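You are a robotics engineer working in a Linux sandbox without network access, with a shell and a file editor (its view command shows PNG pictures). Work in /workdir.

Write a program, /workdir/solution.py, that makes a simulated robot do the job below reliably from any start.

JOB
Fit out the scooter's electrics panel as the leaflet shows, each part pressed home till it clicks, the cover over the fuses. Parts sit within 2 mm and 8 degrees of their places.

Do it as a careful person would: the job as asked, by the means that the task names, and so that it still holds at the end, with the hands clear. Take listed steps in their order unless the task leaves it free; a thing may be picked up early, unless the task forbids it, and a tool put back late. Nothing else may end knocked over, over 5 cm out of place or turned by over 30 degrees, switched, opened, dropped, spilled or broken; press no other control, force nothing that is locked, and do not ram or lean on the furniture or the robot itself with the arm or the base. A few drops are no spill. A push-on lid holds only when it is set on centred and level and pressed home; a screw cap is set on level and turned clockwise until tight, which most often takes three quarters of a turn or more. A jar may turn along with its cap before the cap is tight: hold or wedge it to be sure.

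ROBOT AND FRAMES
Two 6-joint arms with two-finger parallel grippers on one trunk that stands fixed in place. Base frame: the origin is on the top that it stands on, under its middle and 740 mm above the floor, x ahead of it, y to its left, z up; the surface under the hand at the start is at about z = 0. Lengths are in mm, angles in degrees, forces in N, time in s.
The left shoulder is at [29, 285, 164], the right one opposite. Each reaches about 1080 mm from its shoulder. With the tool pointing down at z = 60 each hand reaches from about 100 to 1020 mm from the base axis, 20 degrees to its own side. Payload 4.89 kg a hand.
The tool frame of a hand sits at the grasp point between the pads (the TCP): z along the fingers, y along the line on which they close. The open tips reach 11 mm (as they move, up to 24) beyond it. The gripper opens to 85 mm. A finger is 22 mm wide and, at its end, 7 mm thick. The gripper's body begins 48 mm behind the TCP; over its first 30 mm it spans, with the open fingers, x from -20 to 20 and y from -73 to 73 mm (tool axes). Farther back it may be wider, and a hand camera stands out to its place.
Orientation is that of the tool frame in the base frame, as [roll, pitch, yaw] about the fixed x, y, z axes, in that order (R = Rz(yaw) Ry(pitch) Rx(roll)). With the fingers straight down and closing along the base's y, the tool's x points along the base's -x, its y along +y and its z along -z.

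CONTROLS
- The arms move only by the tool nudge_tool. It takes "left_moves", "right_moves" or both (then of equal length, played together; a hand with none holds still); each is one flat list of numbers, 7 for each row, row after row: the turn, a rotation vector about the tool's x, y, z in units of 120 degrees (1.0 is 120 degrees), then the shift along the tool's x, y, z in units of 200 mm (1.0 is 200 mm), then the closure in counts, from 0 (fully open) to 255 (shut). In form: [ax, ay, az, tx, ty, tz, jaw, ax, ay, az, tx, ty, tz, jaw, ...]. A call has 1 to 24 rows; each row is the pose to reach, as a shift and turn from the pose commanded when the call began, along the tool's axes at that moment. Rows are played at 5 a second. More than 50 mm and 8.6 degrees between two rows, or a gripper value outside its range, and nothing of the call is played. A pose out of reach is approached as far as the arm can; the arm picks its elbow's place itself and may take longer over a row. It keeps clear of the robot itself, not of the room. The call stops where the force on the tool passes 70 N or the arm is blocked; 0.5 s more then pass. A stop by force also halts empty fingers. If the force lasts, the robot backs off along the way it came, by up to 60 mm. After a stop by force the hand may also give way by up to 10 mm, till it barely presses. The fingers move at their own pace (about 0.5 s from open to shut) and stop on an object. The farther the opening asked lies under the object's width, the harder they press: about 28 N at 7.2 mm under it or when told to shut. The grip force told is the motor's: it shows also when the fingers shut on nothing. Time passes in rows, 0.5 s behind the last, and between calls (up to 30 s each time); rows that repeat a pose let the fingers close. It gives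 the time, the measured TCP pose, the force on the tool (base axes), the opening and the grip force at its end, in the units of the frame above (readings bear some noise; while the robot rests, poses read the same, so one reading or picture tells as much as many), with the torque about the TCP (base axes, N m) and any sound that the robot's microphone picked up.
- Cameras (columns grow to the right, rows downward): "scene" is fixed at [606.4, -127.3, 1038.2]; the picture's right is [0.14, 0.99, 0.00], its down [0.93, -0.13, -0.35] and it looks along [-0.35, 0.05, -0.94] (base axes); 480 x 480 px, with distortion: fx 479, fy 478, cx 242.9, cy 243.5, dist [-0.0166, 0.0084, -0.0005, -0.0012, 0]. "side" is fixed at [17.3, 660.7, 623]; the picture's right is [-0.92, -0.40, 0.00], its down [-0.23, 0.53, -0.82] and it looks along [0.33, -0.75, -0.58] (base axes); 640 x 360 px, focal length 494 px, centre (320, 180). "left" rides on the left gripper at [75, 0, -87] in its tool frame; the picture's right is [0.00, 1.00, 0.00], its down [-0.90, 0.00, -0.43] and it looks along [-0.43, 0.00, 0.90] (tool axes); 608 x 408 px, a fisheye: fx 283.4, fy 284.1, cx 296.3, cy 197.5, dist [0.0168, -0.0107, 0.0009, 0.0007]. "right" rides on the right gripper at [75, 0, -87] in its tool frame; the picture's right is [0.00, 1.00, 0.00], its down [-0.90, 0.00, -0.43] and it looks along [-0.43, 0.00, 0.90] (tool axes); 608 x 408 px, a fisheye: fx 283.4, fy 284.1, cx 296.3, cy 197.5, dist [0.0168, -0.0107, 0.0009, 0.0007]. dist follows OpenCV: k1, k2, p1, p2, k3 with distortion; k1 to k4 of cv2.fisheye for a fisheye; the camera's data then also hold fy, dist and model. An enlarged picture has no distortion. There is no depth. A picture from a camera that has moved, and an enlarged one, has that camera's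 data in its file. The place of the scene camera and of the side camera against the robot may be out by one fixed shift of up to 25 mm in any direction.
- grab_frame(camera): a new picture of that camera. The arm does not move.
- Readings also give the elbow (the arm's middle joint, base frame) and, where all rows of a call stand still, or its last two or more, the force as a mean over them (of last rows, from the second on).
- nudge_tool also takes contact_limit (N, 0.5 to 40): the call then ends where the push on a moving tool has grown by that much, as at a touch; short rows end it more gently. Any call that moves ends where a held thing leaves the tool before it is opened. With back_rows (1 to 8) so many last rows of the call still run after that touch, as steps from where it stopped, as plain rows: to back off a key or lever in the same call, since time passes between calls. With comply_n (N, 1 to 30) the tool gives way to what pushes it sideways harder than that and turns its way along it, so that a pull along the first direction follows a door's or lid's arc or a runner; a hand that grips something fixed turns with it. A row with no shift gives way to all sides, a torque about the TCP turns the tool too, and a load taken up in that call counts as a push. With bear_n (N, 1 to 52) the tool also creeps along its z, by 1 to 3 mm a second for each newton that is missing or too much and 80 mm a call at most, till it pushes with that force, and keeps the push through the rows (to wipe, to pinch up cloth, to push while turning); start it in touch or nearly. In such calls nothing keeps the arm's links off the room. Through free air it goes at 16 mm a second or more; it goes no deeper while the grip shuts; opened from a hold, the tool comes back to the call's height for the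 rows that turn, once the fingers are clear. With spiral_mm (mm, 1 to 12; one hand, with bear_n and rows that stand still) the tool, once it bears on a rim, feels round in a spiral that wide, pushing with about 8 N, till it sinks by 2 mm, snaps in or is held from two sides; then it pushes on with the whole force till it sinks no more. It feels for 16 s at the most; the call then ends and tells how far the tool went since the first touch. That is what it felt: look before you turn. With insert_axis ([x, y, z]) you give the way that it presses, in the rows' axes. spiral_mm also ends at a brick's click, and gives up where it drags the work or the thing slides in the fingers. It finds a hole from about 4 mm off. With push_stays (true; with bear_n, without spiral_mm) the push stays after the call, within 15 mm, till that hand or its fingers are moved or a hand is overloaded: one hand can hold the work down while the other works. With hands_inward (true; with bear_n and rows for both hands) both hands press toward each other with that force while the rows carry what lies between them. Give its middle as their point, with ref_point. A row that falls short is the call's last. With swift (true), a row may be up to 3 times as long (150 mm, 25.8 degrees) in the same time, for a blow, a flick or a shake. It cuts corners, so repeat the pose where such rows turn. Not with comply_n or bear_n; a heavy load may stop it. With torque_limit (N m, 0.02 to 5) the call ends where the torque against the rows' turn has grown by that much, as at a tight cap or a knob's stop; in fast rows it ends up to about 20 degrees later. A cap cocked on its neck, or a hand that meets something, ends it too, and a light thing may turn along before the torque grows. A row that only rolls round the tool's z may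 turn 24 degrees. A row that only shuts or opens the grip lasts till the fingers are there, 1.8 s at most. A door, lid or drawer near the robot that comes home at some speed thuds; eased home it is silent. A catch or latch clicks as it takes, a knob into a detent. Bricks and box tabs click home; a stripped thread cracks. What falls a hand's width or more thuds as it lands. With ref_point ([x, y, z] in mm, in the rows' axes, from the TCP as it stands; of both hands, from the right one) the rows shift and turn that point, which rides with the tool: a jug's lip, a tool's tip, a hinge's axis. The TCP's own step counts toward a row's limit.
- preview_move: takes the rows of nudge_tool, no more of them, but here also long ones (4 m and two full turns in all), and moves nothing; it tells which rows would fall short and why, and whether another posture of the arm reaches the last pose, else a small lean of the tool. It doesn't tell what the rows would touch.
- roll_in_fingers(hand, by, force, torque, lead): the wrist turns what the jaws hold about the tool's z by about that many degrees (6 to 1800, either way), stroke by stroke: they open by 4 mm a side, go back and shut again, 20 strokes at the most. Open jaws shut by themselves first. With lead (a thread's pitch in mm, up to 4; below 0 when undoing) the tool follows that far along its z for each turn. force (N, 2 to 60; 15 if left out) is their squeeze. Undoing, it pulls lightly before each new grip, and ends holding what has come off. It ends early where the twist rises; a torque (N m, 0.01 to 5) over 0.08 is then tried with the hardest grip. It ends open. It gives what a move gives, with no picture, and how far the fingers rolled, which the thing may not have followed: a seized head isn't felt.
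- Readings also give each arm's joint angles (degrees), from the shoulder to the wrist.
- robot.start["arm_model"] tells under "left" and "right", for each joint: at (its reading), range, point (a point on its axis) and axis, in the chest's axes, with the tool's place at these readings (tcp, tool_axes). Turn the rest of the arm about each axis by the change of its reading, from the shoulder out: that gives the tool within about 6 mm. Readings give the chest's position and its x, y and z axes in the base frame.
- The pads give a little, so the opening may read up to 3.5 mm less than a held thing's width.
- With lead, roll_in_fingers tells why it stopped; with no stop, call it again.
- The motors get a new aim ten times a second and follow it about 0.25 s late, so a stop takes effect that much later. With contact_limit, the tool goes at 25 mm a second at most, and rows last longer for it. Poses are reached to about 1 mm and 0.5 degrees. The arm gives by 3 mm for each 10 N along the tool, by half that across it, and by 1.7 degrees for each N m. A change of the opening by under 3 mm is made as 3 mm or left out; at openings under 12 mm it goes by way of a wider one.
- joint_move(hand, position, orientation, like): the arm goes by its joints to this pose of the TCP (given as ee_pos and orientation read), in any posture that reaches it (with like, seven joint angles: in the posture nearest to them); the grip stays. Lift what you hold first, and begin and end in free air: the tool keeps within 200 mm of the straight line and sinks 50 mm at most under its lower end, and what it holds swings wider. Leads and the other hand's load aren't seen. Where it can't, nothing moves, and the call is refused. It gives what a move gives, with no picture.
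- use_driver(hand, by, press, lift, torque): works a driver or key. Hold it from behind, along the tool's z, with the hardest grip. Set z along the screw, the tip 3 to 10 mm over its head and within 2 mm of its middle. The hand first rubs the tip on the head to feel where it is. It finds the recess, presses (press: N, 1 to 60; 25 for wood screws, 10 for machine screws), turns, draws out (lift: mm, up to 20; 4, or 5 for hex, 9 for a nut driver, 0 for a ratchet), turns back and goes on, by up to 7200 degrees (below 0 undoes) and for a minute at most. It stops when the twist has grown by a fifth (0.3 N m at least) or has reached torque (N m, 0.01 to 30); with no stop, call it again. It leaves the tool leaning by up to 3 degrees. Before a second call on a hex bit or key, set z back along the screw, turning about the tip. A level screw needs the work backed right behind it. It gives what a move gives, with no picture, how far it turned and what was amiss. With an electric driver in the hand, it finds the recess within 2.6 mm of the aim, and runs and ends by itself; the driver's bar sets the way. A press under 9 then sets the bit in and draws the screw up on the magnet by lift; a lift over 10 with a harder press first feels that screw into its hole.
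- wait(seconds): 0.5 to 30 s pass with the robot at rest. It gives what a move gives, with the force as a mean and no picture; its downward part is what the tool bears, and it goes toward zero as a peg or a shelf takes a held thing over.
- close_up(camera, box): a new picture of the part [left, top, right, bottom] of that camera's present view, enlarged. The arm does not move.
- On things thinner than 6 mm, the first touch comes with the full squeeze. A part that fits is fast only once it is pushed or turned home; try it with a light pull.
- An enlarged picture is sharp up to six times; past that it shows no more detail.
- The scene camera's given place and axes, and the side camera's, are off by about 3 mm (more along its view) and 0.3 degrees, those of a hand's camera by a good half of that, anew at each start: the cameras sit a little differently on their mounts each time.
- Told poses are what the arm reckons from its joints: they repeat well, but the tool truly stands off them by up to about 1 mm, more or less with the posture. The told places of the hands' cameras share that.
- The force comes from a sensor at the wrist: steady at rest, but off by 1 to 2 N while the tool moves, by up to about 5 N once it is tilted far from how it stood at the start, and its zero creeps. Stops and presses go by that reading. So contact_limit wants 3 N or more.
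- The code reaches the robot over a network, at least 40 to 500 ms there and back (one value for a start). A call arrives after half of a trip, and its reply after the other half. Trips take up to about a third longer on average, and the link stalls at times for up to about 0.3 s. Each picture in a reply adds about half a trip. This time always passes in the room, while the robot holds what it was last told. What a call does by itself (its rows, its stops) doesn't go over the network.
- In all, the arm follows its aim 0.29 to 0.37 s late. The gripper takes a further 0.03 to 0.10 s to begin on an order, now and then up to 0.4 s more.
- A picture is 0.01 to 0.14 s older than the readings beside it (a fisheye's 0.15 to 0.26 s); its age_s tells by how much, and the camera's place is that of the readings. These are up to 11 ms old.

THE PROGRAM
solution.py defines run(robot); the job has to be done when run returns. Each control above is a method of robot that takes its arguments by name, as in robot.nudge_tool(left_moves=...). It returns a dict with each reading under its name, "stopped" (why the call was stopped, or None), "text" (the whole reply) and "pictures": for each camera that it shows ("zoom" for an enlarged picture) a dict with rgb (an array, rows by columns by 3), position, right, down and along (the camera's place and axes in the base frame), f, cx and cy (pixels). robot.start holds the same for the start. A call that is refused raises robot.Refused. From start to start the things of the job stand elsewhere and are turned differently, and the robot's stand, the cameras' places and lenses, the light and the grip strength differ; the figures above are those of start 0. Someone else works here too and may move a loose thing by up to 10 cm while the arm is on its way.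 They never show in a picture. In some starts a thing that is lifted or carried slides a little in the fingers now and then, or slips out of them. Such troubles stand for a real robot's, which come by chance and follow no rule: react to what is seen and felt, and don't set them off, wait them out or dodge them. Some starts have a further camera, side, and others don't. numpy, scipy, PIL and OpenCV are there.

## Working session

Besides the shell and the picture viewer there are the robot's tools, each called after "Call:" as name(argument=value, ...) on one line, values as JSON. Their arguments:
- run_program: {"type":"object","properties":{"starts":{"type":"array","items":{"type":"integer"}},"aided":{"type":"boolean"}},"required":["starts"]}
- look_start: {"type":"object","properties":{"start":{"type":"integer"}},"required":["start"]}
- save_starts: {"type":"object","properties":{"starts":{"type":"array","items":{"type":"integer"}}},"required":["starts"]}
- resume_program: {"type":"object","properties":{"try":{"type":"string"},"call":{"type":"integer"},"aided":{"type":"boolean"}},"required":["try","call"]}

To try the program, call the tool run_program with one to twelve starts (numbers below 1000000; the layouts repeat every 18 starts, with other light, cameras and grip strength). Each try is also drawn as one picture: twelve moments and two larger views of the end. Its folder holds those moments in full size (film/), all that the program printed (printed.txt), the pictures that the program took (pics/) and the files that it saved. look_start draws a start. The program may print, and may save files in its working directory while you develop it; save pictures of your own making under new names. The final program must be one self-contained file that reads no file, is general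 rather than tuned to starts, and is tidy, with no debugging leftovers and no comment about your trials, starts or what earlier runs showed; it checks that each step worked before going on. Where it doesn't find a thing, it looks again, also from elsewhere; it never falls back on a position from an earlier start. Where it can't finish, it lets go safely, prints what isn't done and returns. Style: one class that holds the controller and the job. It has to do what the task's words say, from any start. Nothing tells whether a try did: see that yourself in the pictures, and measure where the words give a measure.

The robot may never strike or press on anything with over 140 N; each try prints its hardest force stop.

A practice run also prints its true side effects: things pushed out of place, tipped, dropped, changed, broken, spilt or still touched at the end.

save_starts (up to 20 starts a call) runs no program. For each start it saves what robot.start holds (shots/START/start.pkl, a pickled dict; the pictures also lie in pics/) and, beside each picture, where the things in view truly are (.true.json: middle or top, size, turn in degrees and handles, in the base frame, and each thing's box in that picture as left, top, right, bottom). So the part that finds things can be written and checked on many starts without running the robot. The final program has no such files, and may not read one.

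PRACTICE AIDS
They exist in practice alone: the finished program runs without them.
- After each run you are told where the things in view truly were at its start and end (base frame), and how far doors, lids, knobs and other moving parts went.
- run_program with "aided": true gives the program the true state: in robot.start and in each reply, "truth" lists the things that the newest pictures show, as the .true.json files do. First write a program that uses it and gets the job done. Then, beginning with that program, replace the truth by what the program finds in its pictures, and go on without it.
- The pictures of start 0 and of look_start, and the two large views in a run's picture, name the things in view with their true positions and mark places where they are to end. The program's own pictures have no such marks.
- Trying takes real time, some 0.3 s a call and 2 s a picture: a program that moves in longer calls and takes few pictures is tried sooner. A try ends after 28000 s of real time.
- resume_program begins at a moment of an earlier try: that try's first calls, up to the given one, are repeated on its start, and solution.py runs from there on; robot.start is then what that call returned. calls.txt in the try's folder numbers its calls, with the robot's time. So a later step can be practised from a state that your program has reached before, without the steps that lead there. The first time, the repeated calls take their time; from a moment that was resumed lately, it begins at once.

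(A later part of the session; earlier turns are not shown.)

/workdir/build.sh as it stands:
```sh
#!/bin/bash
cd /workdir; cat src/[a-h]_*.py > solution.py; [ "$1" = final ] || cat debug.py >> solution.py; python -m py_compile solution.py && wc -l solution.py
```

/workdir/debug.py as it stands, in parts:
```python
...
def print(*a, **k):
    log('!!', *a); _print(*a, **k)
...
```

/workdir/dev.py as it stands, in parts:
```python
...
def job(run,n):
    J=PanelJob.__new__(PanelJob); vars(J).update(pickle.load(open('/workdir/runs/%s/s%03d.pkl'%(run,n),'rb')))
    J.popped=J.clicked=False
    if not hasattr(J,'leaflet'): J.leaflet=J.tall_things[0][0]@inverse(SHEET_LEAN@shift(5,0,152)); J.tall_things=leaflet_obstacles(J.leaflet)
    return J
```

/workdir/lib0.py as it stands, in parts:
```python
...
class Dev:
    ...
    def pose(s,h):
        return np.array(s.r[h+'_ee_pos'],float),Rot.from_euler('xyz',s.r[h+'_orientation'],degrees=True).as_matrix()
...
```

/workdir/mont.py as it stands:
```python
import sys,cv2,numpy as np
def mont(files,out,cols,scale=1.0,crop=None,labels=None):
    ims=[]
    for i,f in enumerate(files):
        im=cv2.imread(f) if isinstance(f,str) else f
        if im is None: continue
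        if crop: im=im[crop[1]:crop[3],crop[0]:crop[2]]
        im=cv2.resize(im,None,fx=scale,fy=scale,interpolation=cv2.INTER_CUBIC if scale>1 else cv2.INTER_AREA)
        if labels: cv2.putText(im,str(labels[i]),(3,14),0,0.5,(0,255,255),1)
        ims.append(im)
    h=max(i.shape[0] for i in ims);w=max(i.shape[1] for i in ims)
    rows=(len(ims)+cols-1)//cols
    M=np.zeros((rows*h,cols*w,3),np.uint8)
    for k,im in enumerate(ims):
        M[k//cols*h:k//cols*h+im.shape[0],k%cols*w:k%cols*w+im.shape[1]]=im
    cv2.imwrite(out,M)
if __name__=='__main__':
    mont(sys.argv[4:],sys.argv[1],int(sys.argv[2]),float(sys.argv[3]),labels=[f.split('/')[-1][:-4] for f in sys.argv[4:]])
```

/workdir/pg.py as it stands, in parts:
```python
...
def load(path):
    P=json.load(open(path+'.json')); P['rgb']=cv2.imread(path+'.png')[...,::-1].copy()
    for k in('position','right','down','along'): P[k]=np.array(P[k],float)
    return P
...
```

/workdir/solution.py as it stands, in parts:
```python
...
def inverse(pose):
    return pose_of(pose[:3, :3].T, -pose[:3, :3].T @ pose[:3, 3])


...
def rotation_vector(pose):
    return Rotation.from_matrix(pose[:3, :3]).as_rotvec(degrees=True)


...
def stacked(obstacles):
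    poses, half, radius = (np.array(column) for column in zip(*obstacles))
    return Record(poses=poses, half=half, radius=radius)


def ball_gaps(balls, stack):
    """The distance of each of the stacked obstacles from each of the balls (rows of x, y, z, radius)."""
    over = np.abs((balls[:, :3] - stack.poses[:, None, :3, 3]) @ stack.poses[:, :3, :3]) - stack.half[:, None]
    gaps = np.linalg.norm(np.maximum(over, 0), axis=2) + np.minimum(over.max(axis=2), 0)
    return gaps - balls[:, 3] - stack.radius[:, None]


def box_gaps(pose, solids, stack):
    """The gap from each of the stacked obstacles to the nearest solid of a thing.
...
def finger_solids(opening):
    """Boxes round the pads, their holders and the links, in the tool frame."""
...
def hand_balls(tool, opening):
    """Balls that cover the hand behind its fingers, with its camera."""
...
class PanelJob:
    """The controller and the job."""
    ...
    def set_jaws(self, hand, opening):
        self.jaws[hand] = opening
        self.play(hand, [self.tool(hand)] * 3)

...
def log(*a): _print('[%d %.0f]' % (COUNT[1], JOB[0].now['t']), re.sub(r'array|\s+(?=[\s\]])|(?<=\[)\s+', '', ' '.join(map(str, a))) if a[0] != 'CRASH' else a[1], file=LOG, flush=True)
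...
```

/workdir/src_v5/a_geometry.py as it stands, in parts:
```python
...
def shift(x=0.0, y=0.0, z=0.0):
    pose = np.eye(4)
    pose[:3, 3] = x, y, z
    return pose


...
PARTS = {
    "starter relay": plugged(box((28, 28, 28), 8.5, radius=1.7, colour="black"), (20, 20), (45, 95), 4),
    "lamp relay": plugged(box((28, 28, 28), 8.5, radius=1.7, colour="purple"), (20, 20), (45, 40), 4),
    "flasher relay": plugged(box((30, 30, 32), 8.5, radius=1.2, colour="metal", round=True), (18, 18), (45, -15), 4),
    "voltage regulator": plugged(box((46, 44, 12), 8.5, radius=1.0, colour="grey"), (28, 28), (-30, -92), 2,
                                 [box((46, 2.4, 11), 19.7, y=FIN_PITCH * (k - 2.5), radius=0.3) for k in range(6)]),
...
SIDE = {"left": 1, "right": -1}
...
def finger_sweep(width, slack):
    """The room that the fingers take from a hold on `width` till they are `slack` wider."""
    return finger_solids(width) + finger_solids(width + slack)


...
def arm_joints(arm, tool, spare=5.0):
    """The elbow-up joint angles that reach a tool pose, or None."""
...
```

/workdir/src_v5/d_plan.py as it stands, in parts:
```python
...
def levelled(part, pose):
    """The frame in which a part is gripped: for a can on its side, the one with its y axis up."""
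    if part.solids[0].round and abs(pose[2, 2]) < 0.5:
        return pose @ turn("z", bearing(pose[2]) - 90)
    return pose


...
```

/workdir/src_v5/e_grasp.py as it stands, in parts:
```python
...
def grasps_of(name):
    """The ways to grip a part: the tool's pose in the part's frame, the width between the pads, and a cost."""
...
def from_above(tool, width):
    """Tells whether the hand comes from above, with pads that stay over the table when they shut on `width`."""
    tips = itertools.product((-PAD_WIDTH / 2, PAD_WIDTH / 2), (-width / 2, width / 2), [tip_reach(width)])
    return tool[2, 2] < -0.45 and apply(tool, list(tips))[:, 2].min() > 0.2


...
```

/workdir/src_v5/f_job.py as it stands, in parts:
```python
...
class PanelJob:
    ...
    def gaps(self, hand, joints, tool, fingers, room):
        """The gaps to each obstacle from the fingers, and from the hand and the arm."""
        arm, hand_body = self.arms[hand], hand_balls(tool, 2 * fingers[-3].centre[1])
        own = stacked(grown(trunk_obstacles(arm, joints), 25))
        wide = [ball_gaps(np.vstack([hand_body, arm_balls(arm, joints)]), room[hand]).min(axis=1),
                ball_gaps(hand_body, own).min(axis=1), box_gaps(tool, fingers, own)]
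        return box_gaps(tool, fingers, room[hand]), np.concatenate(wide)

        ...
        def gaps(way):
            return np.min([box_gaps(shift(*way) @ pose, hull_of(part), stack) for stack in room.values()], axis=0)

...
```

View /workdir/runs/025_start436/film.png

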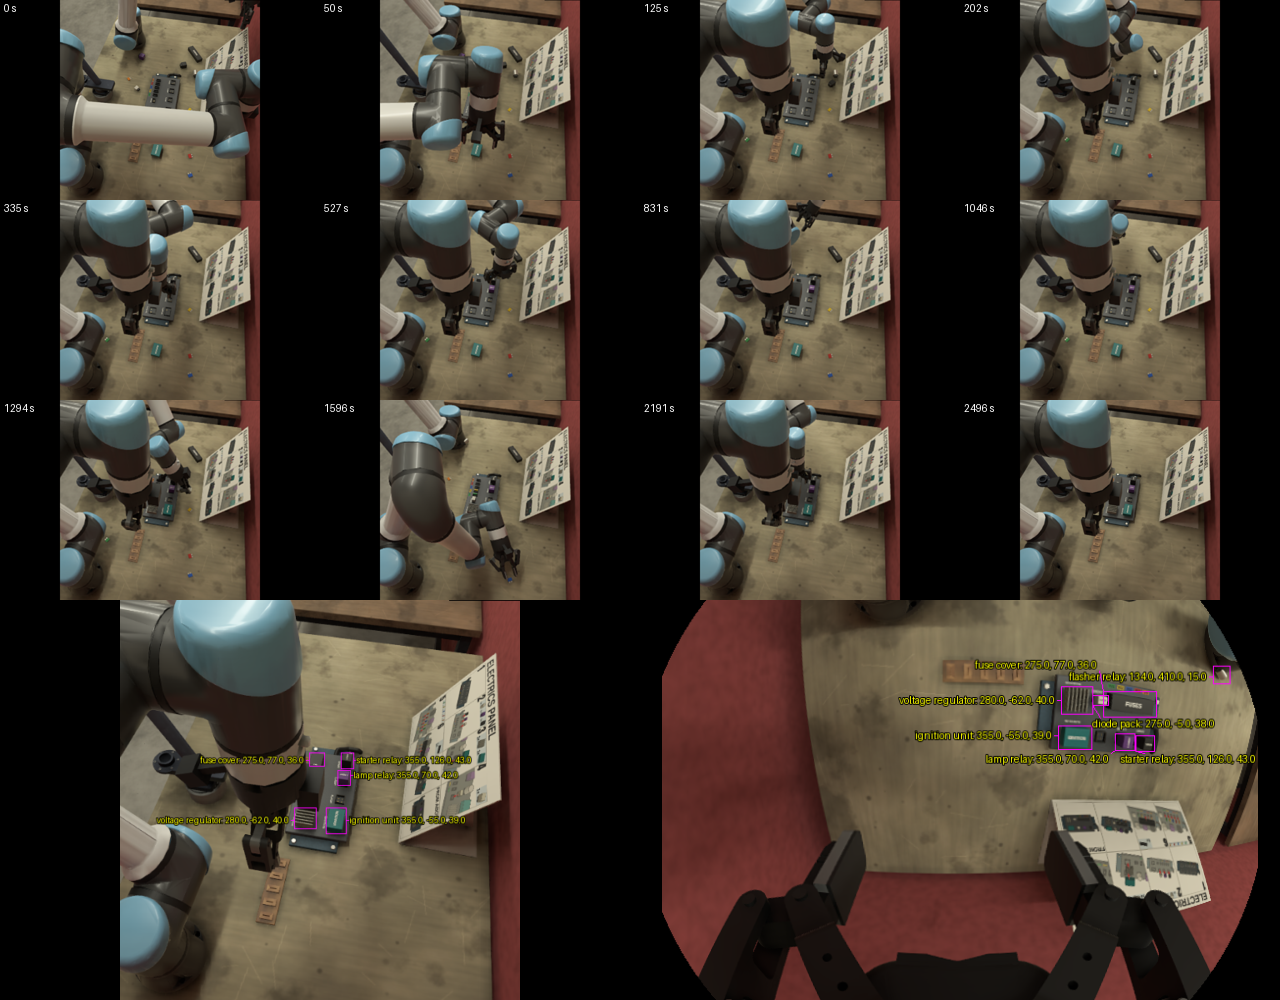

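```bash
cd /workdir && export OMP_NUM_THREADS=1 && ls runs/025_start436/s1[89]*.pkl; sed -n 60,78p runs/025_start436/log.txt | cut -c1-200; cat > t54.py <<'EOF'
from dev import *
from collections import Counter
J=job('025_start436',192); name='flasher relay'; part=PARTS[name]
print(J.edges, J.arms['left'].limits.T, J.loose[name].pose.round(2))
room=J.room(name); pose=levelled(part,J.loose[name].pose)
for hand in SIDE:
    C=Counter()
    for g in grasps_of(name):
        tool=pose@g.pose
        if not from_above(tool,g.width): continue
        why='ok'
        for h in (0,20,50):
            T=shift(z=h)@tool
            j=arm_joints(J.arms[hand],T,spare=7.)
            if j is None:
                j2=arm_joints(J.arms[hand],T,spare=-400.)
                why='reach' if j2 is None else 'limit %s'%np.flatnonzero((j2<J.arms[hand].limits[:,0]+7)|(j2>J.arms[hand].limits[:,1]-7)); break
            fine,wide=J.gaps(hand,j,T,finger_sweep(g.width,4.5),room)
            n=len(fine)
            if min(fine.min(),wide.min())<0:
                why='hit f%s w%s'%(np.flatnonzero(fine<0)-n,np.flatnonzero(wide<0)-n); 
                print(hand,h,j.round(),tool[:3,2].round(2),why,round(min(fine.min(),wide.min()),1))
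                break
        C[why]+=1
    print(hand,C)
EOF
python t54.py
```

```text
runs/025_start436/s192.pkl
runs/025_start436/s193.pkl
[111 244] inspected flasher relay [48.26 179.7]
[111 244] PLAN flasher relay ('left', 'direct', 'tilt', 45, 'camera', 'top', 'w', 30.0, 'slack', 13, 0.9) 0.7s
[114 253] track [473.34 195. 15.] moved [0.63 2.72] score 0.86 edges 0.81 up [-0. 1. -0.]
[120 265] shut 29.9 35.0 F [-0.3 2.3 -0.9]
[121 267]  reply stopped in row 3 (left hand): the held thing left the tool; the commanded pose is now the measured one []
[121 267] !! flasher relay: it has left the fingers
[122 269] FIND flasher relay
[133 289] PINPOINT flasher relay asked [357. 95. 72.] at [358.8 82. 77.4] panel [49. 53. 77.] up [0.92 0.06 -0.39] score 0.20 edges 0.20 share 1.00 [] 15s
[139 316] PINPOINT flasher relay asked [359. 45. 73.] at [355. 32.6 66.1] panel [45. 3. 66.] up [0.71 -0.02 -0.7] score 0.24 edges 0.24 share 1.00 [] 14s
[148 352] PINPOINT flasher relay asked [360. -58. 47.] at [356. -53.8 29.8] panel [46. -83. 30.] up [0.78 0.16 0.6] score 0.23 edges 0.37 share 0.72 [] 12s
[154 377] PINPOINT flasher relay asked [364. -6. 45.] at [363.2 18.3 50.5] panel [53. -11. 51.] up [0.39 0.24 0.89] score 0.30 edges 0.30 share 1.00 [] 12s
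[172 431] PINPOINT flasher relay asked [379. -81. 45.] at [357.2 -55.8 32.9] panel [47. -85. 33.] up [0.91 0. 0.41] score 0.30 edges 0.44 share 0.93 [] 11s
[179 459] PINPOINT flasher relay asked [378. 44. 69.] at [370.2 31.3 65.4] panel [60. 2. 65.] up [0.89 -0.01 0.46] score 0.21 edges 0.21 share 1.00 [] 11s
[192 498] PINPOINT flasher relay asked [141. 426. 15.] at [134.9 409.6 15.1] panel [-176. 380. 15.] up [0.41 0.91 0.] score 0.54 edges 0.54 share 0.60 [] 11s
[192 498] PLAN flasher relay None 0.3s
[192 498] DRAG flasher relay [125. 391.89 15.08]
[192 498] drag plan None 8s
[192 498] !! flasher relay: the fingers cannot get at it
[193 519] FIND flasher relay
[np.float64(733.0), np.float64(685.0), np.float64(619.0)] [[-170.  -95.    2.  -66. -170. -175.]
 [ 170.  112.  164.  273.  170.  175.]] [[ -0.8    0.36   0.49 125.  ]
 [  0.45  -0.2    0.87 391.89]
 [  0.41   0.91   0.    15.08]
 [  0.     0.     0.     1.  ]]
left 0 [-76.   2. 154.  97. 103.  -8.] [-0.42 -0.76 -0.5 ] hit f[] w[0 1 2 3] -50.0
left 0 [-75.   2. 152.  95. 103.  -7.] [-0.42 -0.76 -0.5 ] hit f[] w[0 1 2 3] -45.4
left 0 [ -9. -12. 157. 107. 116. -29.] [-0.62  0.35 -0.71] hit f[] w[0 1 3] -39.8
left 0 [ -9. -12. 157. 107. 116. 151.] [-0.62  0.35 -0.71] hit f[] w[3] -39.8
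left 0 [ -3.   7. 150. 101. 118. -18.] [-0.76  0.42 -0.5 ] hit f[] w[3] -39.8
left 0 [ -3.   7. 150. 101. 118. 162.] [-0.76  0.42 -0.5 ] hit f[] w[-63   3] -39.8
left 0 [ -2.   6. 149.  99. 117. -17.] [-0.76  0.42 -0.5 ] hit f[] w[3] -32.0
left 0 [ -2.   6. 149.  99. 117. 163.] [-0.76  0.42 -0.5 ] hit f[] w[-63   3] -32.0
left 0 [ -8. -12. 155. 104. 115. -28.] [-0.62  0.35 -0.71] hit f[] w[0 1 3] -33.4
left 0 [ -8. -12. 155. 104. 115. 152.] [-0.62  0.35 -0.71] hit f[] w[3] -33.4
left 0 [-76.  -3. 154.  93. 104.  -8.] [-0.42 -0.76 -0.5 ] hit f[] w[0 1 2 3] -53.6
left 0 [ -4.   3. 151.  98. 119. -18.] [-0.76  0.42 -0.5 ] hit f[] w[3] -46.9
left 0 [ -4.   3. 151.  98. 119. 162.] [-0.76  0.42 -0.5 ] hit f[] w[-63   3] -46.9
left Counter({'reach': 92, 'hit f[] w[3]': 5, 'limit [2]': 4, 'hit f[] w[0 1 2 3]': 3, 'limit [5]': 3, 'hit f[] w[-63   3]': 3, 'hit f[] w[0 1 3]': 2})
right 0 [ 81.  58.  89. 205. 107.  10.] [ 0.42  0.76 -0.5 ] hit f[-6] w[-63  -6  -5  -4] -73.7
right 0 [ 80.  52.  88. 183. 103.  14.] [ 0.35  0.62 -0.71] hit f[-6] w[-6 -5 -4] -114.1
right 0 [  80.   52.   88.  183.  103. -166.] [ 0.35  0.62 -0.71] hit f[-6] w[-6 -5 -4] -114.1
right 0 [ 78.  49.  81. 159.  99.  15.] [ 0.24  0.44 -0.87] hit f[-6] w[-6 -5 -4] -91.8
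right 0 [  78.   49.   81.  159.   99. -165.] [ 0.24  0.44 -0.87] hit f[-6] w[-6 -5 -4] -91.8
right 0 [ 77.  51.  69. 134.  94.  16.] [ 0.13  0.23 -0.97] hit f[-6] w[-6 -5 -4] -91.3
right 0 [  77.   51.   69.  134.   94. -164.] [ 0.13  0.23 -0.97] hit f[-6] w[-6 -5 -4] -91.3
right 0 [ 76.  57.  52. 109.  90.  15.] [ 0.  0. -1.] hit f[-6] w[-6 -5 -4] -75.0
right 0 [  76.   57.   52.  109.   90. -165.] [ 0.  0. -1.] hit f[-6] w[-6 -5 -4] -75.0
right 0 [74. 70. 23. 79. 86. 13.] [-0.13 -0.23 -0.97] hit f[-6] w[-6 -5] -61.1
right 0 [  74.   70.   23.   79.   86. -167.] [-0.13 -0.23 -0.97] hit f[-6] w[-6 -5] -61.1
right 0 [ 76.  56.  52. 108.  90.  15.] [ 0.  0. -1.] hit f[-6] w[-6 -5 -4] -75.0
right 0 [  76.   56.   52.  108.   90. -165.] [ 0.  0. -1.] hit f[-6] w[-6 -5 -4] -75.0
right 0 [ 77.  50.  69. 134.  94.  16.] [ 0.13  0.23 -0.97] hit f[-6] w[-6 -5 -4] -92.1
right 0 [  77.   50.   69.  134.   94. -164.] [ 0.13  0.23 -0.97] hit f[-6] w[-6 -5 -4] -92.1
right 0 [ 81.  57.  90. 206. 107.  10.] [ 0.42  0.76 -0.5 ] hit f[-6] w[-63  -6  -5  -4] -73.7
right 0 [ 78.  48.  82. 159.  99.  15.] [ 0.24  0.44 -0.87] hit f[-6] w[-6 -5 -4] -92.2
right 0 [  78.   48.   82.  159.   99. -165.] [ 0.24  0.44 -0.87] hit f[-6] w[-6 -5 -4] -92.2
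right 0 [ 80.  51.  89. 183. 103.  14.] [ 0.35  0.62 -0.71] hit f[-6] w[-6 -5 -4] -115.9
right 0 [  80.   51.   89.  183.  103. -166.] [ 0.35  0.62 -0.71] hit f[-6] w[-6 -5 -4] -115.9
right 0 [ 84.  69.  29.  85. 117. 116.] [ 0.44 -0.24 -0.87] hit f[-6] w[-6 -5 -4] -103.1
right 0 [ 84.  69.  29.  85. 117. -64.] [ 0.44 -0.24 -0.87] hit f[-6] w[-6 -5 -4] -103.1
right 0 [ 80.  61.  43. 100. 104. 110.] [ 0.23 -0.13 -0.97] hit f[-6] w[-6 -5 -4] -88.2
right 0 [ 80.  61.  43. 100. 104. -70.] [ 0.23 -0.13 -0.97] hit f[-6] w[-6 -5 -4] -88.2
right 0 [ 76.  56.  54. 110.  90. 105.] [ 0.  0. -1.] hit f[-6] w[-6 -5 -4] -87.1
right 0 [ 76.  56.  54. 110.  90. -75.] [ 0.  0. -1.] hit f[-6] w[-6 -5 -4] -74.1
right 0 [ 71.  53.  61. 117.  75. 101.] [-0.23  0.13 -0.97] hit f[-6] w[-6 -5 -4] -81.7
right 0 [ 71.  53.  61. 117.  75. -79.] [-0.23  0.13 -0.97] hit f[-6] w[-6 -5 -4] -50.8
right 0 [ 67.  52.  67. 123.  60.  97.] [-0.44  0.24 -0.87] hit f[-6] w[-6 -5] -50.3
right 0 [ 67.  52.  67. 123.  60. -83.] [-0.44  0.24 -0.87] hit f[-6] w[-6 -5] -34.8
right 0 [ 63.  54.  71. 126.  45.  93.] [-0.62  0.35 -0.71] hit f[-6] w[-6 -5] -34.8
right 0 [ 63.  54.  71. 126.  45. -87.] [-0.62  0.35 -0.71] hit f[-6] w[] -34.8
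right 0 [ 60.  57.  73. 128.  30.  88.] [-0.76  0.42 -0.5 ] hit f[-6] w[] -34.8
right 0 [ 60.  57.  73. 128.  30. -92.] [-0.76  0.42 -0.5 ] hit f[-6] w[-63] -34.8
right 0 [ 76.  56.  53. 109.  90. 105.] [ 0.  0. -1.] hit f[-6] w[-6 -5 -4] -87.1
right 0 [ 76.  56.  53. 109.  90. -75.] [ 0.  0. -1.] hit f[-6] w[-6 -5 -4] -74.1
right 0 [ 80.  61.  43.  98. 104. 110.] [ 0.23 -0.13 -0.97] hit f[-6] w[-6 -5 -4] -89.5
right 0 [ 80.  61.  43.  98. 104. -70.] [ 0.23 -0.13 -0.97] hit f[-6] w[-6 -5 -4] -89.5
right 0 [ 71.  53.  61. 116.  75. 101.] [-0.23  0.13 -0.97] hit f[-6] w[-6 -5] -80.1
right 0 [ 71.  53.  61. 116.  75. -79.] [-0.23  0.13 -0.97] hit f[-6] w[-6 -5] -48.7
right 0 [ 84.  70.  27.  84. 117. 116.] [ 0.44 -0.24 -0.87] hit f[-6] w[-6 -5 -4] -103.4
right 0 [ 84.  70.  27.  84. 117. -64.] [ 0.44 -0.24 -0.87] hit f[-6] w[-6 -5 -4] -103.4
right 0 [ 66.  52.  67. 122.  60.  96.] [-0.44  0.24 -0.87] hit f[-6] w[-6 -5] -46.1
right 0 [ 66.  52.  67. 122.  60. -84.] [-0.44  0.24 -0.87] hit f[-6] w[-6 -5] -30.3
right 0 [ 59.  56.  73. 126.  30.  87.] [-0.76  0.42 -0.5 ] hit f[-6] w[] -27.0
right 0 [ 59.  56.  73. 126.  30. -93.] [-0.76  0.42 -0.5 ] hit f[-6] w[-63] -27.0
right 0 [ 62.  53.  71. 125.  45.  92.] [-0.62  0.35 -0.71] hit f[-6] w[-6 -5] -28.4
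right 0 [ 62.  53.  71. 125.  45. -88.] [-0.62  0.35 -0.71] hit f[-6] w[] -28.4
right 0 [ 76.  55.  55. 111.  90.  15.] [ 0.  0. -1.] hit f[-6] w[-6 -5 -4] -84.0
right 0 [  76.   55.   55.  111.   90. -165.] [ 0.  0. -1.] hit f[-6] w[-6 -5 -4] -84.0
right 0 [ 75.  59.  49. 107.  90.  15.] [ 0.  0. -1.] hit f[-6] w[-6 -5 -4] -65.0
right 0 [  75.   59.   49.  107.   90. -165.] [ 0.  0. -1.] hit f[-6] w[-6 -5 -4] -65.0
right 0 [ 77.  52.  66. 133.  94.  15.] [ 0.13  0.23 -0.97] hit f[-6] w[-6 -5 -4] -83.6
right 0 [  77.   52.   66.  133.   94. -165.] [ 0.13  0.23 -0.97] hit f[-6] w[-6 -5 -4] -83.6
right 0 [75. 66. 30. 82. 86. 13.] [-0.13 -0.23 -0.97] hit f[-6] w[-6 -5 -4] -69.9
right 0 [  75.   66.   30.   82.   86. -167.] [-0.13 -0.23 -0.97] hit f[-6] w[-6 -5] -69.9
right 0 [ 78.  50.  78. 157.  98.  15.] [ 0.24  0.44 -0.87] hit f[-6] w[-6 -5 -4] -92.7
right 0 [  78.   50.   78.  157.   98. -165.] [ 0.24  0.44 -0.87] hit f[-6] w[-6 -5 -4] -92.7
right 0 [ 81.  57.  88. 204. 107.  10.] [ 0.42  0.76 -0.5 ] hit f[-6] w[-63  -6  -5  -4] -87.1
right 0 [ 79.  52.  86. 181. 103.  13.] [ 0.35  0.62 -0.71] hit f[-6] w[-6 -5 -4] -112.3
right 0 [  79.   52.   86.  181.  103. -167.] [ 0.35  0.62 -0.71] hit f[-6] w[-6 -5 -4] -112.3
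right 0 [ 76.  57.  52. 109.  90. 106.] [ 0.  0. -1.] hit f[-6] w[-6 -5 -4] -81.0
right 0 [ 76.  57.  52. 109.  90. -74.] [ 0.  0. -1.] hit f[-6] w[-6 -5 -4] -81.4
right 0 [ 75.  56.  55. 110.  90. 104.] [ 0.  0. -1.] hit f[-6] w[-6 -5 -4] -89.5
right 0 [ 75.  56.  55. 110.  90. -76.] [ 0.  0. -1.] hit f[-6] w[-6 -5 -4] -65.5
right 0 [ 79.  60.  45. 101. 104. 109.] [ 0.23 -0.13 -0.97] hit f[-6] w[-6 -5 -4] -79.1
right 0 [ 79.  60.  45. 101. 104. -71.] [ 0.23 -0.13 -0.97] hit f[-6] w[-6 -5 -4] -84.5
right 0 [ 72.  54.  60. 117.  75. 102.] [-0.23  0.13 -0.97] hit f[-6] w[-6 -5 -4] -88.2
right 0 [ 72.  54.  60. 117.  75. -78.] [-0.23  0.13 -0.97] hit f[-6] w[-6 -5 -4] -62.1
right 0 [ 83.  67.  32.  87. 118. 115.] [ 0.44 -0.24 -0.87] hit f[-6] w[-6 -5 -4] -102.4
right 0 [ 83.  67.  32.  87. 118. -65.] [ 0.44 -0.24 -0.87] hit f[-6] w[-6 -5 -4] -102.4
right 0 [ 67.  52.  66. 122.  60.  98.] [-0.44  0.24 -0.87] hit f[-6] w[-6 -5] -61.7
right 0 [ 67.  52.  66. 122.  60. -82.] [-0.44  0.24 -0.87] hit f[-6] w[-6 -5] -47.2
right 0 [ 60.  56.  73. 127.  30.  89.] [-0.76  0.42 -0.5 ] hit f[-6] w[] -41.9
right 0 [ 60.  56.  73. 127.  30. -91.] [-0.76  0.42 -0.5 ] hit f[-6] w[-63] -41.9
right 0 [ 63.  53.  70. 126.  45.  94.] [-0.62  0.35 -0.71] hit f[-6] w[-6 -5] -45.3
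right 0 [ 63.  53.  70. 126.  45. -86.] [-0.62  0.35 -0.71] hit f[-6] w[-6] -45.3
right Counter({'hit f[-6] w[-6 -5 -4]': 51, 'reach': 32, 'hit f[-6] w[-6 -5]': 14, 'hit f[-6] w[]': 5, 'hit f[-6] w[-63  -6  -5  -4]': 3, 'limit [5]': 3, 'hit f[-6] w[-63]': 3, 'hit f[-6] w[-6]': 1})
```

```bash
cd /workdir && export OMP_NUM_THREADS=1 && python - <<'EOF'
from dev import *
J=job('025_start436',192); print(J.arms['left'].shoulder,J.arms['right'].shoulder)
EOF
ls runs/025_start436/d19[0-2]* runs/025_start436/d18[0-9]*; python mont.py /workdir/v/m1.png 3 1.0 runs/025_start436/d192_pin*.jpg; sed -n 185,196p runs/025_start436/calls.txt | cut -c1-150
```

```text
[ 60.2 419.9 163.9] [  60.2 -420.1  163.9]
runs/025_start436/d192_pin0_flasher_relay.jpg
runs/025_start436/d192_pin1_flasher_relay.jpg
runs/025_start436/d192_pin2_flasher_relay.jpg
185 486.1 s nudge_tool
186 488.9 s nudge_tool
187 489.4 s grab_frame
188 492.6 s nudge_tool
189 493.1 s close_up
190 497.5 s nudge_tool
191 498.0 s close_up
192 498.9 s close_up
193 519.2 s nudge_tool
194 524.1 s nudge_tool
195 524.6 s grab_frame
196 527.1 s nudge_toolls: cannot access 'runs/025_start436/d18[0-9]*': No such file or directory
```

View /workdir/v/m1.png

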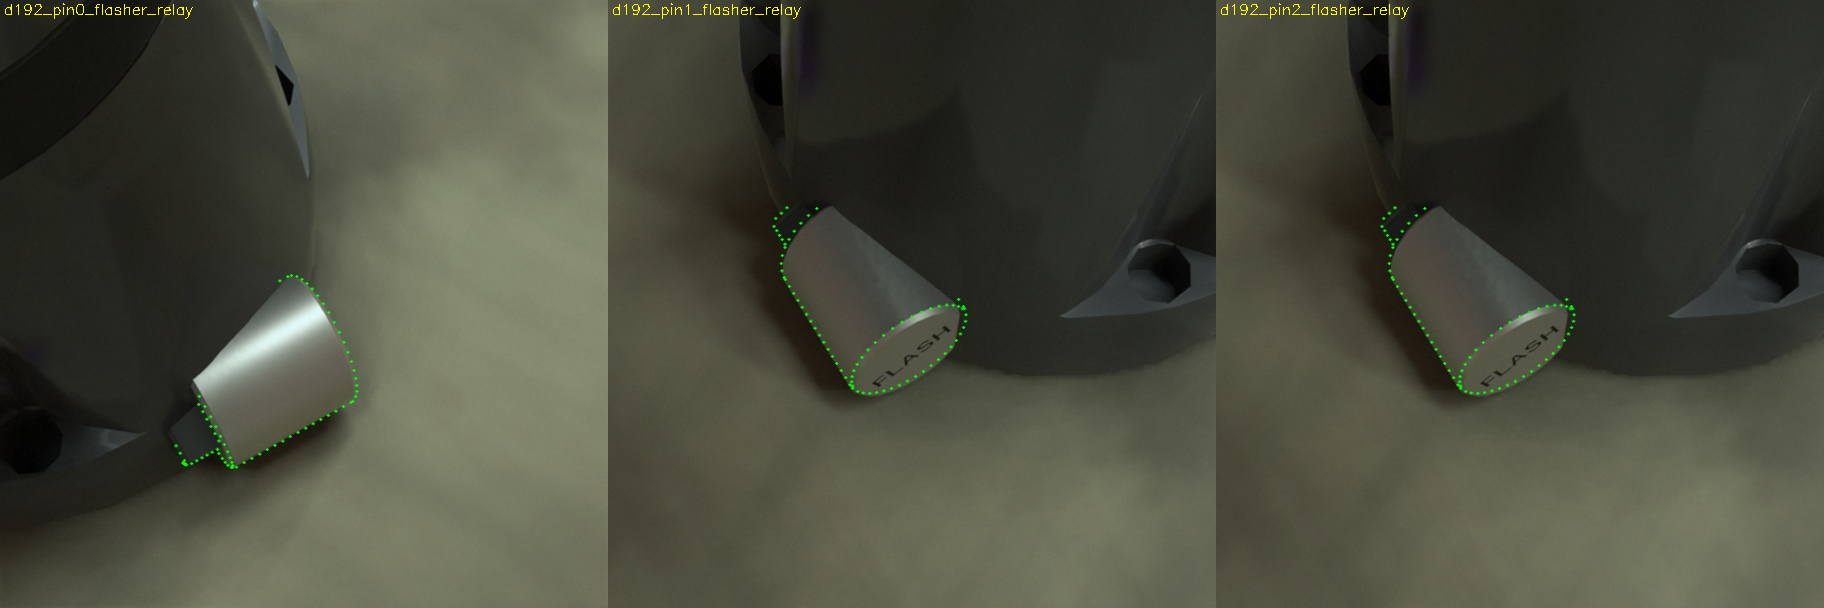

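```bash
cd /workdir && cat exp4.py; echo ------; cat exp2.py | head -40; echo -----; cat exp3.py
```

```text
np.set_printoptions(precision=1, suppress=True, linewidth=200, legacy='1.25')
def run(robot):
    now = dict(robot.start); out = open('log.txt', 'w')
    def P(*a): print(*a, file=out, flush=True)
    def tool(): return pose_of(Rotation.from_euler("xyz", now["left_orientation"], degrees=True).as_matrix(), now["left_ee_pos"])
    def play(poses, jaw=255, **o):
        back = inverse(tool())
        rows = [(*rotation_vector(back @ p) / 120, *(back @ p)[:3, 3] / 200, jaw) for p in poses]
        r = robot.nudge_tool(left_moves=np.ravel(rows).tolist(), **o); now.update(r); return r
    def glide(goal, **o):
        here = tool(); n = int(np.max(np.divide(apart(here, goal), (40, 7)))) + 1
        poses = [between(here, goal, (k + 1) / n) for k in range(n)] + [goal]
        while poses: play(poses[:16], **o); poses = poses[16:]
    def where():
        for cam in ('left', 'scene', 'side'):
            try: r = robot.grab_frame(camera=cam)
            except robot.Refused: continue
            t = [x for x in r.get('truth', []) if x.get('name') == 'yellow fuse']
            if t: return np.array(t[0]['centre'], float), t[0]['tilt'], t[0].get('turn')
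    P(tool())
    glide(shift(z=50) @ tool())
    base = tool()
    variants = [(90, 'press', 3, 12, 0), (90, 'press', 3.8, 12, 0), (90, 'press', 3, 4, 0), (90, 'press', 3, 22, 0), (90, 'press', 3, 12, 25), (90, 'press', 3, 12, -25),
                (45, 'press', 3, 12, 0), (0, 'press', 3, 12, 0), (0, 'press', 3, 12, 0), (0, 'press', 3.8, 12, 0), (0, 'press', 2, 12, 0), (0, 'push', 0, 12, 0), (0, 'push', 0, 12, 0), (90, 'push', 0, 12, 0)]
    for yaw, kind, amount, n, tilt in variants:
        R = turn('z', yaw + 180 * 0) @ turn('y', tilt) @ DOWN
        for _ in range(2): glide(shift(*tool()[:2, 3], 110) @ R)
        w = where()
        if w is None or w[0][2] < 20: P('lost', w); return
        c = w[0]; sign = 1 if c[1] < 190 else -1
        way = np.array([(295 - c[0]) * 0.5, sign * 30, 0])
        T = shift(c[0], c[1], c[2] + 2.6) @ R @ shift(np.sign(tilt) * PAD_WIDTH / 2, 0, -tip_reach(0))
        if kind == 'push': T = shift(0, -sign * (24 if yaw else 20), -5.2) @ T; way[1] += sign * 5
        glide(shift(z=25) @ T); glide(shift(z=9) @ T); glide(shift(z=9) @ T)
        play([shift(z=h) @ T for h in range(7, -6, -1)], contact_limit=4)
        p0 = tool()[:3, 3]; here = shift(z=-amount if kind == 'press' else 1.3) @ tool()
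        r = play([here] * 2 + [shift(*s * way) @ here for s in np.linspace(0, 1, n)], contact_limit=30)
        moved = tool()[:3, 3] - p0; f2 = now['left_wrist_force']
        glide(shift(z=45) @ tool()); w2 = where()
        P('yaw', yaw, kind, amount, n, tilt, 'z', p0[2].round(1), 'F', f2, 'way', way, 'tool', moved, 'fuse', w2 and (w2[0] - c, w2[1]), 'stop', (r['stopped'] or '')[:80])
    glide(shift(z=60) @ tool())
------

# data collection: fuses dropped on the panel and the block, seen from several sides
def exp(s):
    s.survey()
    rng = np.random.default_rng(int(abs(s.panel[1, 3]) * 1000))
    names = list(PARTS); first = 6 + int(rng.integers(0, 3)); data = []
    for name in names[:first]: s.fit_part(name)
    for name in names[first:11]:
        for _ in range(8):
            if s.hold: break
            try: s.advance(name)
            except Lost: break
            except Setback as e: print(name, e); s.recover()
        if not s.hold: continue
        u = rng.uniform()
        if u < 0.55: p = apply(s.panel, [-35 + rng.uniform(-20, 20), rng.uniform(-20, 100), 70])
        elif u < 0.8: p = apply(s.panel, [rng.uniform(-50, 55), rng.uniform(-100, 100), 90])
        else: p = apply(s.block, [rng.uniform(-10, 10), rng.uniform(-60, 60), 45])
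        hand, room = s.hold.hand, s.room(travelling=True)
        T = min((shift(*p) @ turn('z', w) @ turn('y', t) @ DOWN @ shift(z=-22) for w in range(0, 360, 45) for t in (-30, 0, 30)),
                key=lambda T: s.crowding(hand, T, finger_sweep(30, 0), room) + apart(T, s.tool(hand))[1] / 100 + rng.uniform())
        try:
            s.travel(hand, T); s.let_go(13)
        except Setback as e:
            print(name, e); s.recover()
            if s.hold: s.let_go(13)
        try:
            v = s.viewpoint(p * [1, 1, 0], 290); s.go_and_look(*v); s.look(v[0]); wide = COUNT[1]
            tr = [t for t in s.now.get('truth', []) if t.get('name') == name]
            log('DROPPED', name, p, tr)
            if not tr: continue
            m = np.array(tr[0]['centre'], float); views = []
            for w, t in ((0, 0), (0, 30), (90, 30), (180, 30), (270, 30)):
                v = s.viewpoint(m, 190, [apply(turn('z', w) @ turn('y', t), [0, 0, -1])])
                s.go_and_look(*v); s.zoom(v[0], m, 45); views.append(COUNT[1])
            keep(s); data.append(dict(name=name, truth=tr[0], wide=wide, views=views, state=COUNT[1]))
            pickle.dump(data, open('drops.pkl', 'wb'))
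        except Setback as e: print(name, e); s.recover()
PanelJob.run = exp
-----

# harness: lets parts fall on and beside the panel
_insert = PanelJob.insert; DROPS = {}
def insert(s, seat):
    name = s.hold.name
    if not DROPS:
        rng = DROPS['rng'] = np.random.default_rng(int(abs(s.panel[1, 3]) * 1000)); names = list(PARTS)
        DROPS['todo'] = list(rng.choice(names[:6] + names[-1:], 2, replace=False)) + list(rng.choice(names[6:11], 3, replace=False))
    rng = DROPS['rng']
    if name not in DROPS['todo']: return _insert(s, seat)
    DROPS['todo'].remove(name); hand, room, u = s.hold.hand, s.room(travelling=True), rng.uniform()
    goal = s.panel @ seat.pose @ inverse(s.hold.pose); x, y = PARTS[name].seat
    p = (x + rng.uniform(-45, 20), y + rng.uniform(-25, 25), 60) if u < 0.7 else (rng.uniform(-80, 80), rng.uniform(-130, 130), 80)
    T = shift(*apply(s.panel, p) - (s.panel @ seat.pose)[:3, 3]) @ goal
    for _ in range(6):
        if s.crowding(hand, T, finger_sweep(s.hold.width, 13), room) < np.inf and box_gaps(T @ s.hold.pose, hull_of(PARTS[name]), room[hand]).min() > 3: break
        T = shift(z=12) @ T
    s.travel(hand, T); log('DROP', name, np.round(p))
    s.hold = None; s.set_jaws(hand, s.opening(hand) + 10); s.leads[name] = s.tool(hand)[:3, 3]
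    raise Setback('dropped on purpose')
PanelJob.insert = insert
```

```bash
cd /workdir && export OMP_NUM_THREADS=1 && cat > exp5.py <<'EOF'

# harness: how near do the fingers get to the base?
def run(robot):
    s = PanelJob.__new__(PanelJob); vars(s).update(pickle.load(open('/workdir/runs/025_start436/s192.pkl', 'rb')))
    s.robot = robot; s.now.update(robot.start); JOB[0] = s
    name = 'flasher relay'; part = PARTS[name]; pose = levelled(part, s.loose[name].pose); hand = 'left'; arm = s.arms[hand]
    axis = stacked([(shift(*arm.shoulder) @ shift(z=-85), np.array([0.0, 0, 80]), 30.0)])
    def preview(goal):
        here = s.tool(hand); b = inverse(here) @ goal
        counts = np.clip((85.7 - s.jaws[hand]) / 0.3387, 0, 255)
        r = robot.preview_move(left_moves=[*map(float, rotation_vector(b) / 120), *map(float, b[:3, 3] / 200), float(counts)])
        return r['text'][:400]
    s.set_jaws(hand, 48)
    for g in grasps_of(name):
        tool = pose @ g.pose
        if not from_above(tool, g.width) or g.width < 35: continue
        j = arm_joints(arm, tool, spare=7.)
        if j is None: continue
        for d in (0, 10, 25):
            T = shift(d) @ tool
            log('cand', j.round(), tool[:3, 2], 'd', d, 'finger to axis', (box_gaps(T, finger_solids(48), axis) + 30).round(), 'hand', (ball_gaps(hand_balls(T, 48), axis).min() + 30).round(), preview(T))
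EOF
./build.sh; cat exp5.py >> solution.py
```

```text
2152 solution.py
```

Call:
resume_program(try="025_start436", call=192)

```text
start 436: the program ran to its end; ended at 518 s after 31 calls; force stops 0; side effects: none; picture: runs/026_start436/film.png
truly, at the start (base frame, mm): starter relay middle [392.0, 267.0, 14.0], turned -158.0 degrees; lamp relay middle [140.0, 290.0, 14.0], turned 161.0 degrees; flasher relay middle [469.0, 215.0, 15.0], turned -80.0 degrees; ignition unit middle [338.0, -253.0, 15.0], turned -95.0 degrees; voltage regulator middle [177.0, -84.0, 16.0], turned 115.0 degrees; diode pack middle [168.0, 63.0, 8.0], turned -122.0 degrees; orange fuse middle [107.0, 124.0, 3.0], turned 43.0 degrees; red fuse middle [492.0, -247.0, 3.0], turned 22.0 degrees; blue fuse middle [499.0, -329.0, 3.0], turned 120.0 degrees; yellow fuse middle [465.0, -13.0, 3.0], turned -28.0 degrees; fuse cover middle [452.0, 369.0, 12.0], turned 125.0 degrees; leaflet middle [615.0, 139.0, 133.0], turned -91.0 degrees; fuse block middle [240.0, -240.0, 6.0], turned -90.0 degrees
truly, at the end (base frame, mm): starter relay middle [355.0, 126.0, 43.0], turned -90.0 degrees; lamp relay middle [355.0, 70.0, 42.0], turned -180.0 degrees; flasher relay middle [134.0, 410.0, 15.0], turned 151.0 degrees; ignition unit middle [338.0, -253.0, 15.0], turned -95.0 degrees; voltage regulator middle [177.0, -84.0, 16.0], turned 115.0 degrees; diode pack middle [168.0, 63.0, 8.0], turned -122.0 degrees; orange fuse middle [107.0, 124.0, 3.0], turned 43.0 degrees; red fuse middle [492.0, -247.0, 3.0], turned 22.0 degrees; blue fuse middle [499.0, -329.0, 3.0], turned 120.0 degrees; yellow fuse middle [465.0, -13.0, 3.0], turned -28.0 degrees; green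 fuse middle [96.0, -241.0, 3.0], turned 151.0 degrees; fuse cover middle [452.0, 369.0, 12.0], turned 125.0 degrees
```

```bash
cd /workdir && cut -c1-520 runs/026_start436/log.txt | grep -v "reply" | head -14
```

```text
[1 501] cand [-9. -12. 157. 107. 116. -29.] [-0.62 0.35 -0.71] d 0 finger to axis [58.] hand 76.0 left hand would fall short: row 1 (row 1: the arm would meet the robot's body; short by 57.0 mm and 30.0 degrees; no clear posture reaches the last pose from here)
[1 501] cand [-9. -12. 157. 107. 116. -29.] [-0.62 0.35 -0.71] d 10 finger to axis [67.] hand 86.0 left hand would fall short: row 1 (row 1: the arm would meet the robot's body; short by 47.0 mm and 26.0 degrees; no clear posture reaches the last pose from here)
[1 501] cand [-9. -12. 157. 107. 116. -29.] [-0.62 0.35 -0.71] d 25 finger to axis [80.] hand 101.0 every row is in reach
[1 501] cand [-9. -12. 157. 107. 116. 151.] [-0.62 0.35 -0.71] d 0 finger to axis [58.] hand 97.0 left hand would fall short: row 1 (row 1: the arm would meet the robot's body; short by 94.0 mm and 111.0 degrees; no clear posture reaches the last pose from here)
[1 501] cand [-9. -12. 157. 107. 116. 151.] [-0.62 0.35 -0.71] d 10 finger to axis [67.] hand 107.0 left hand would fall short: row 1 (row 1: the arm would meet the robot's body; short by 87.0 mm and 110.0 degrees; no clear posture reaches the last pose from here)
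[1 501] cand [-9. -12. 157. 107. 116. 151.] [-0.62 0.35 -0.71] d 25 finger to axis [80.] hand 121.0 left hand would fall short: row 1 (row 1: the arm would meet the robot's body; short by 77.0 mm and 106.0 degrees; another posture of the arm reaches the last pose)
[1 501] cand [-3. 7. 150. 101. 118. -18.] [-0.76 0.42 -0.5] d 0 finger to axis [58.] hand 110.0 left hand would fall short: row 1 (row 1: the arm would meet the robot's body; short by 58.0 mm and 32.0 degrees; no clear posture reaches the last pose from here)
[1 501] cand [-3. 7. 150. 101. 118. -18.] [-0.76 0.42 -0.5] d 10 finger to axis [67.] hand 119.0 left hand would fall short: row 1 (row 1: the arm would meet the robot's body; short by 48.0 mm and 28.0 degrees; no clear posture reaches the last pose from here)
[1 501] cand [-3. 7. 150. 101. 118. -18.] [-0.76 0.42 -0.5] d 25 finger to axis [81.] hand 133.0 every row is in reach
[1 501] cand [-3. 7. 150. 101. 118. 162.] [-0.76 0.42 -0.5] d 0 finger to axis [58.] hand 116.0 left hand would fall short: row 1 (row 1: the arm would meet the robot's body; short by 92.0 mm and 113.0 degrees; no clear posture reaches the last pose from here)
[1 501] cand [-3. 7. 150. 101. 118. 162.] [-0.76 0.42 -0.5] d 10 finger to axis [67.] hand 125.0 left hand would fall short: row 1 (row 1: the arm would meet the robot's body; short by 85.0 mm and 110.0 degrees; no clear posture reaches the last pose from here)
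[1 501] cand [-3. 7. 150. 101. 118. 162.] [-0.76 0.42 -0.5] d 25 finger to axis [81.] hand 138.0 left hand would fall short: row 1 (row 1: the arm would meet the robot's body; short by 74.0 mm and 105.0 degrees; another posture of the arm reaches the last pose)
[1 501] cand [-2. 6. 149. 99. 117. -17.] [-0.76 0.42 -0.5] d 0 finger to axis [66.] hand 117.0 left hand would fall short: row 1 (row 1: the arm would meet the robot's body; short by 51.0 mm and 29.0 degrees; no clear posture reaches the last pose from here)
[1 501] cand [-2. 6. 149. 99. 117. -17.] [-0.76 0.42 -0.5] d 10 finger to axis [75.] hand 127.0 left hand would fall short: row 1 (row 1: the arm would meet the robot's body; short by 38.0 mm and 23.0 degrees; no clear posture reaches the last pose from here)
```

```bash
cd /workdir && grep -n "PLAN lamp\|!! lamp\|PLAN diode\|PRESSED diode pack True" runs/025_start435/log.txt | cut -c1-170; awk '/PLAN lamp/{n++} n==1||n==2' runs/025_start435/log.txt | grep -v "^\[[0-9 ]*\]      " | cut -c1-200 | head -70
```

```text
44:[86 172] PLAN lamp relay ('left', 'relay', 'tilt', 15, 'camera', 'top', 'w', 28.0, 'slack', 13, 3.7) 3.5s
53:[104 208] PLAN lamp relay ('left', 'direct', 'tilt', 45, 'camera', 'low', 'w', 28.0, 'slack', 13, 0.9) 0.5s
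176:[272 444] !! lamp relay: it does not click home
181:[281 464] !! lamp relay: it is not where it was
186:[286 469] PLAN lamp relay ('left', 'direct', 'tilt', 45, 'camera', 'top', 'w', 28.0, 'slack', 13, 0.9) 0.7s
272:[433 748] PLAN diode pack ('left', 'relay', 'tilt', 30, 'camera', 'low', 'w', 22.0, 'slack', 13, 5.6) 2.9s
281:[455 799] PLAN diode pack ('left', 'direct', 'tilt', 30, 'camera', 'top', 'w', 22.0, 'slack', 13, 1.9) 0.2s
377:[590 983] PRESSED diode pack True
[86 172] PLAN lamp relay ('left', 'relay', 'tilt', 15, 'camera', 'top', 'w', 28.0, 'slack', 13, 3.7) 3.5s
[89 181] track [127.68 166.42 14.] moved [0.22 0.15] score 0.83 edges 0.71 up [0. 1. -0.]
[93 188] shut 28.0 29.9 F [-0.2 -0.2 1.1]
[95 190] hold [-1.3 -0.25 0.91] [0.05 0.6 -0.09] score 0.85 share 0.58 tilt 15 camera top
[97 197] hold [0.16 0.21 0.4] [0.06 -0.44 -0.11] score 0.88 share 0.61 tilt 14 camera top
[99 202]  reply stopped in row 12 (left hand): the force on the tool changed by as much as was asked; the commanded pose now lies on the row's line, as far along as the tool got []
[101 205] laid lamp relay [325. 377.5 14.]
[104 208] identify True [325. 400.] 24 [('lamp relay', 0.92)] (([324.8, 378.2, 14.]), 0.0, 1.0)
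[104 208] inspected lamp relay [0.74 0.56]
[104 208] PLAN lamp relay ('left', 'direct', 'tilt', 45, 'camera', 'low', 'w', 28.0, 'slack', 13, 0.9) 0.5s
[107 215] track [325.17 376.69 14.] moved [1.57 0.05] score 0.81 edges 0.72 up [0. 1. 0.]
[113 224] shut 28.0 29.8 F [0.5 0.5 -0.1]
[115 226] hold [-0.37 -0.19 2.64] [0.03 9.8 -0.05] score 0.87 share 0.62 tilt 45 camera low
[118 235] hold [1.55 -0.42 0.13] [0.02 0.3 -0.04] score 0.92 share 0.67 tilt 35 camera top
[119 235] panel off [0.33 0.36 -0.6] 0.31
[122 240] press to [354.6 183.43 63.45] F [0.2 0.8 -0.5]
[123 242]  [354. 183.1 69.] F [0.4 0.4 -0.8] op 28.0
[124 244]  [354.5 183.2 66.5] F [-1. 0.1 7.7] op 28.0
[125 245]  [354.6 183.4 66.4] F [-1.7 -3. 16.9] op 28.0
[126 247]  [354.7 183.1 66.2] F [-4.6 0.4 25.8] op 28.0
[127 249]  [354.8 181.7 64.9] F [-1.6 -5.2 31.6] op 28.0
[128 250]  [354.8 180.6 61.8] F [-1. -7.9 30.6] op 28.0
[129 252]  [354.7 179.6 60.] F [-0.2 -7.5 33.7] op 28.0
[130 253]  [354.3 179.5 60.3] F [7.1 -1.3 3.9] op 28.0
[130 253] PRESSED lamp relay False
[133 256] hold [0.75 0.52 8.05] [0.02 8.31 -0.03] score 0.83 share 0.79 tilt 35 camera top
[134 256] panel off [0.59 0.21 -0.9] 0.3
[137 261] press to [355.39 183.56 71.78] F [0.2 0.2 -0.5]
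[138 263]  [355.4 184.4 77.4] F [-0.1 0.9 -0.3] op 28.0
[139 264]  [355.6 184.2 72.6] F [-0.1 0.6 -0.7] op 28.0
[140 266]  [355.3 184.2 69.2] F [0. 0.5 -0.4] op 28.0
[141 268]  [355.5 184.1 67.1] F [0. 0.6 -0.7] op 28.0
[142 269]  [355.5 184.1 67.1] F [0. 0.3 -0.4] op 28.0
[142 269] PRESSED lamp relay False
[145 272] hold [-0.05 -0.09 -0.06] [0.02 -0.19 -0.04] score 0.85 share 0.79 tilt 27 camera top
[146 272] panel off [0.7 0.33 -0.91] 0.3
[149 277] press to [355.43 186.5 71.69] F [-0.3 0.1 -0.6]
[150 279]  [354.9 187. 77.1] F [0.1 0.3 -0.6] op 28.0
[151 281]  [355.6 187.5 72.2] F [-0.6 0.5 -0.3] op 28.0
[152 282]  [355.7 187.6 69.8] F [-0.2 0.3 -0.5] op 28.0
[153 284]  [355.6 187.3 67.] F [-0.5 -0.2 0.8] op 28.0
[154 285]  [355.6 187.3 67.] F [-0.4 -0.1 0.7] op 28.0
[154 285] PRESSED lamp relay False
[157 288] hold [-0.06 0.23 -0.05] [0.02 -0.06 -0.02] score 0.87 share 0.79 tilt 27 camera top
[158 288] panel off [0.42 0.53 -0.87] 0.31
[161 294] press to [354.18 185.25 71.69] F [0.8 0.3 -0.8]
[162 295]  [353.6 185.6 76.8] F [0.2 -0.1 -0.7] op 28.0
[163 297]  [353.6 185.6 72.6] F [0.2 0.6 -1.] op 28.0
[164 299]  [353.2 185.6 69.1] F [-0.2 0.4 -0.7] op 28.0
[165 300]  [353.6 185.3 66.6] F [0.3 -0.4 0.5] op 28.0
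[166 302]  [353.6 185.3 66.6] F [1.1 -0.2 0.9] op 28.0
[166 302] PRESSED lamp relay False
[169 304] hold [0.53 -0.1 0.16] [-0. 0.12 0.] score 0.86 share 0.81 tilt 27 camera top
[170 304] panel off [0.6 0.17 -0.94] 0.29
[173 310] press to [356.68 185.38 71.55] F [-0.3 0.2 -0.8]
[174 312]  [357. 185.5 76.4] F [-0.1 0.3 -0.5] op 28.0
[175 313]  [357. 185.6 72.4] F [-0.1 0.2 -0.4] op 28.0
[176 315]  [357.2 185.8 69.3] F [0. -0.1 -0.4] op 28.0
[177 317]  [357. 185.7 67.] F [-1.9 0.5 2.6] op 28.0
[178 318]  [357. 185.6 67.] F [-1.6 0.6 2.4] op 28.0
[178 318] PRESSED lamp relay False
[181 320] hold [-0.5 0.16 -0.08] [0.02 -0.01 -0.03] score 0.85 share 0.79 tilt 27 camera top
[182 320] panel off [0.45 0.31 -0.71] 0.3
[185 326] press to [355.48 182.25 71.94] F [-0.1 0.3 -0.6]
[186 328]  [355.7 182.1 76.9] F [-0.1 0.6 -1.1] op 28.0
[187 329]  [355.7 182.2 72.6] F [-0.2 0.1 -0.6] op 28.0
[188 331]  [355.7 182.2 69.2] F [-0.2 0.4 -0.5] op 28.0
[189 333]  [355.7 182.2 66.1] F [0.2 0.4 -0.6] op 28.0
[190 334]  [355.7 182.2 66.1] F [-0.1 0.4 -0.3] op 28.0
[190 334] PRESSED lamp relay False
```

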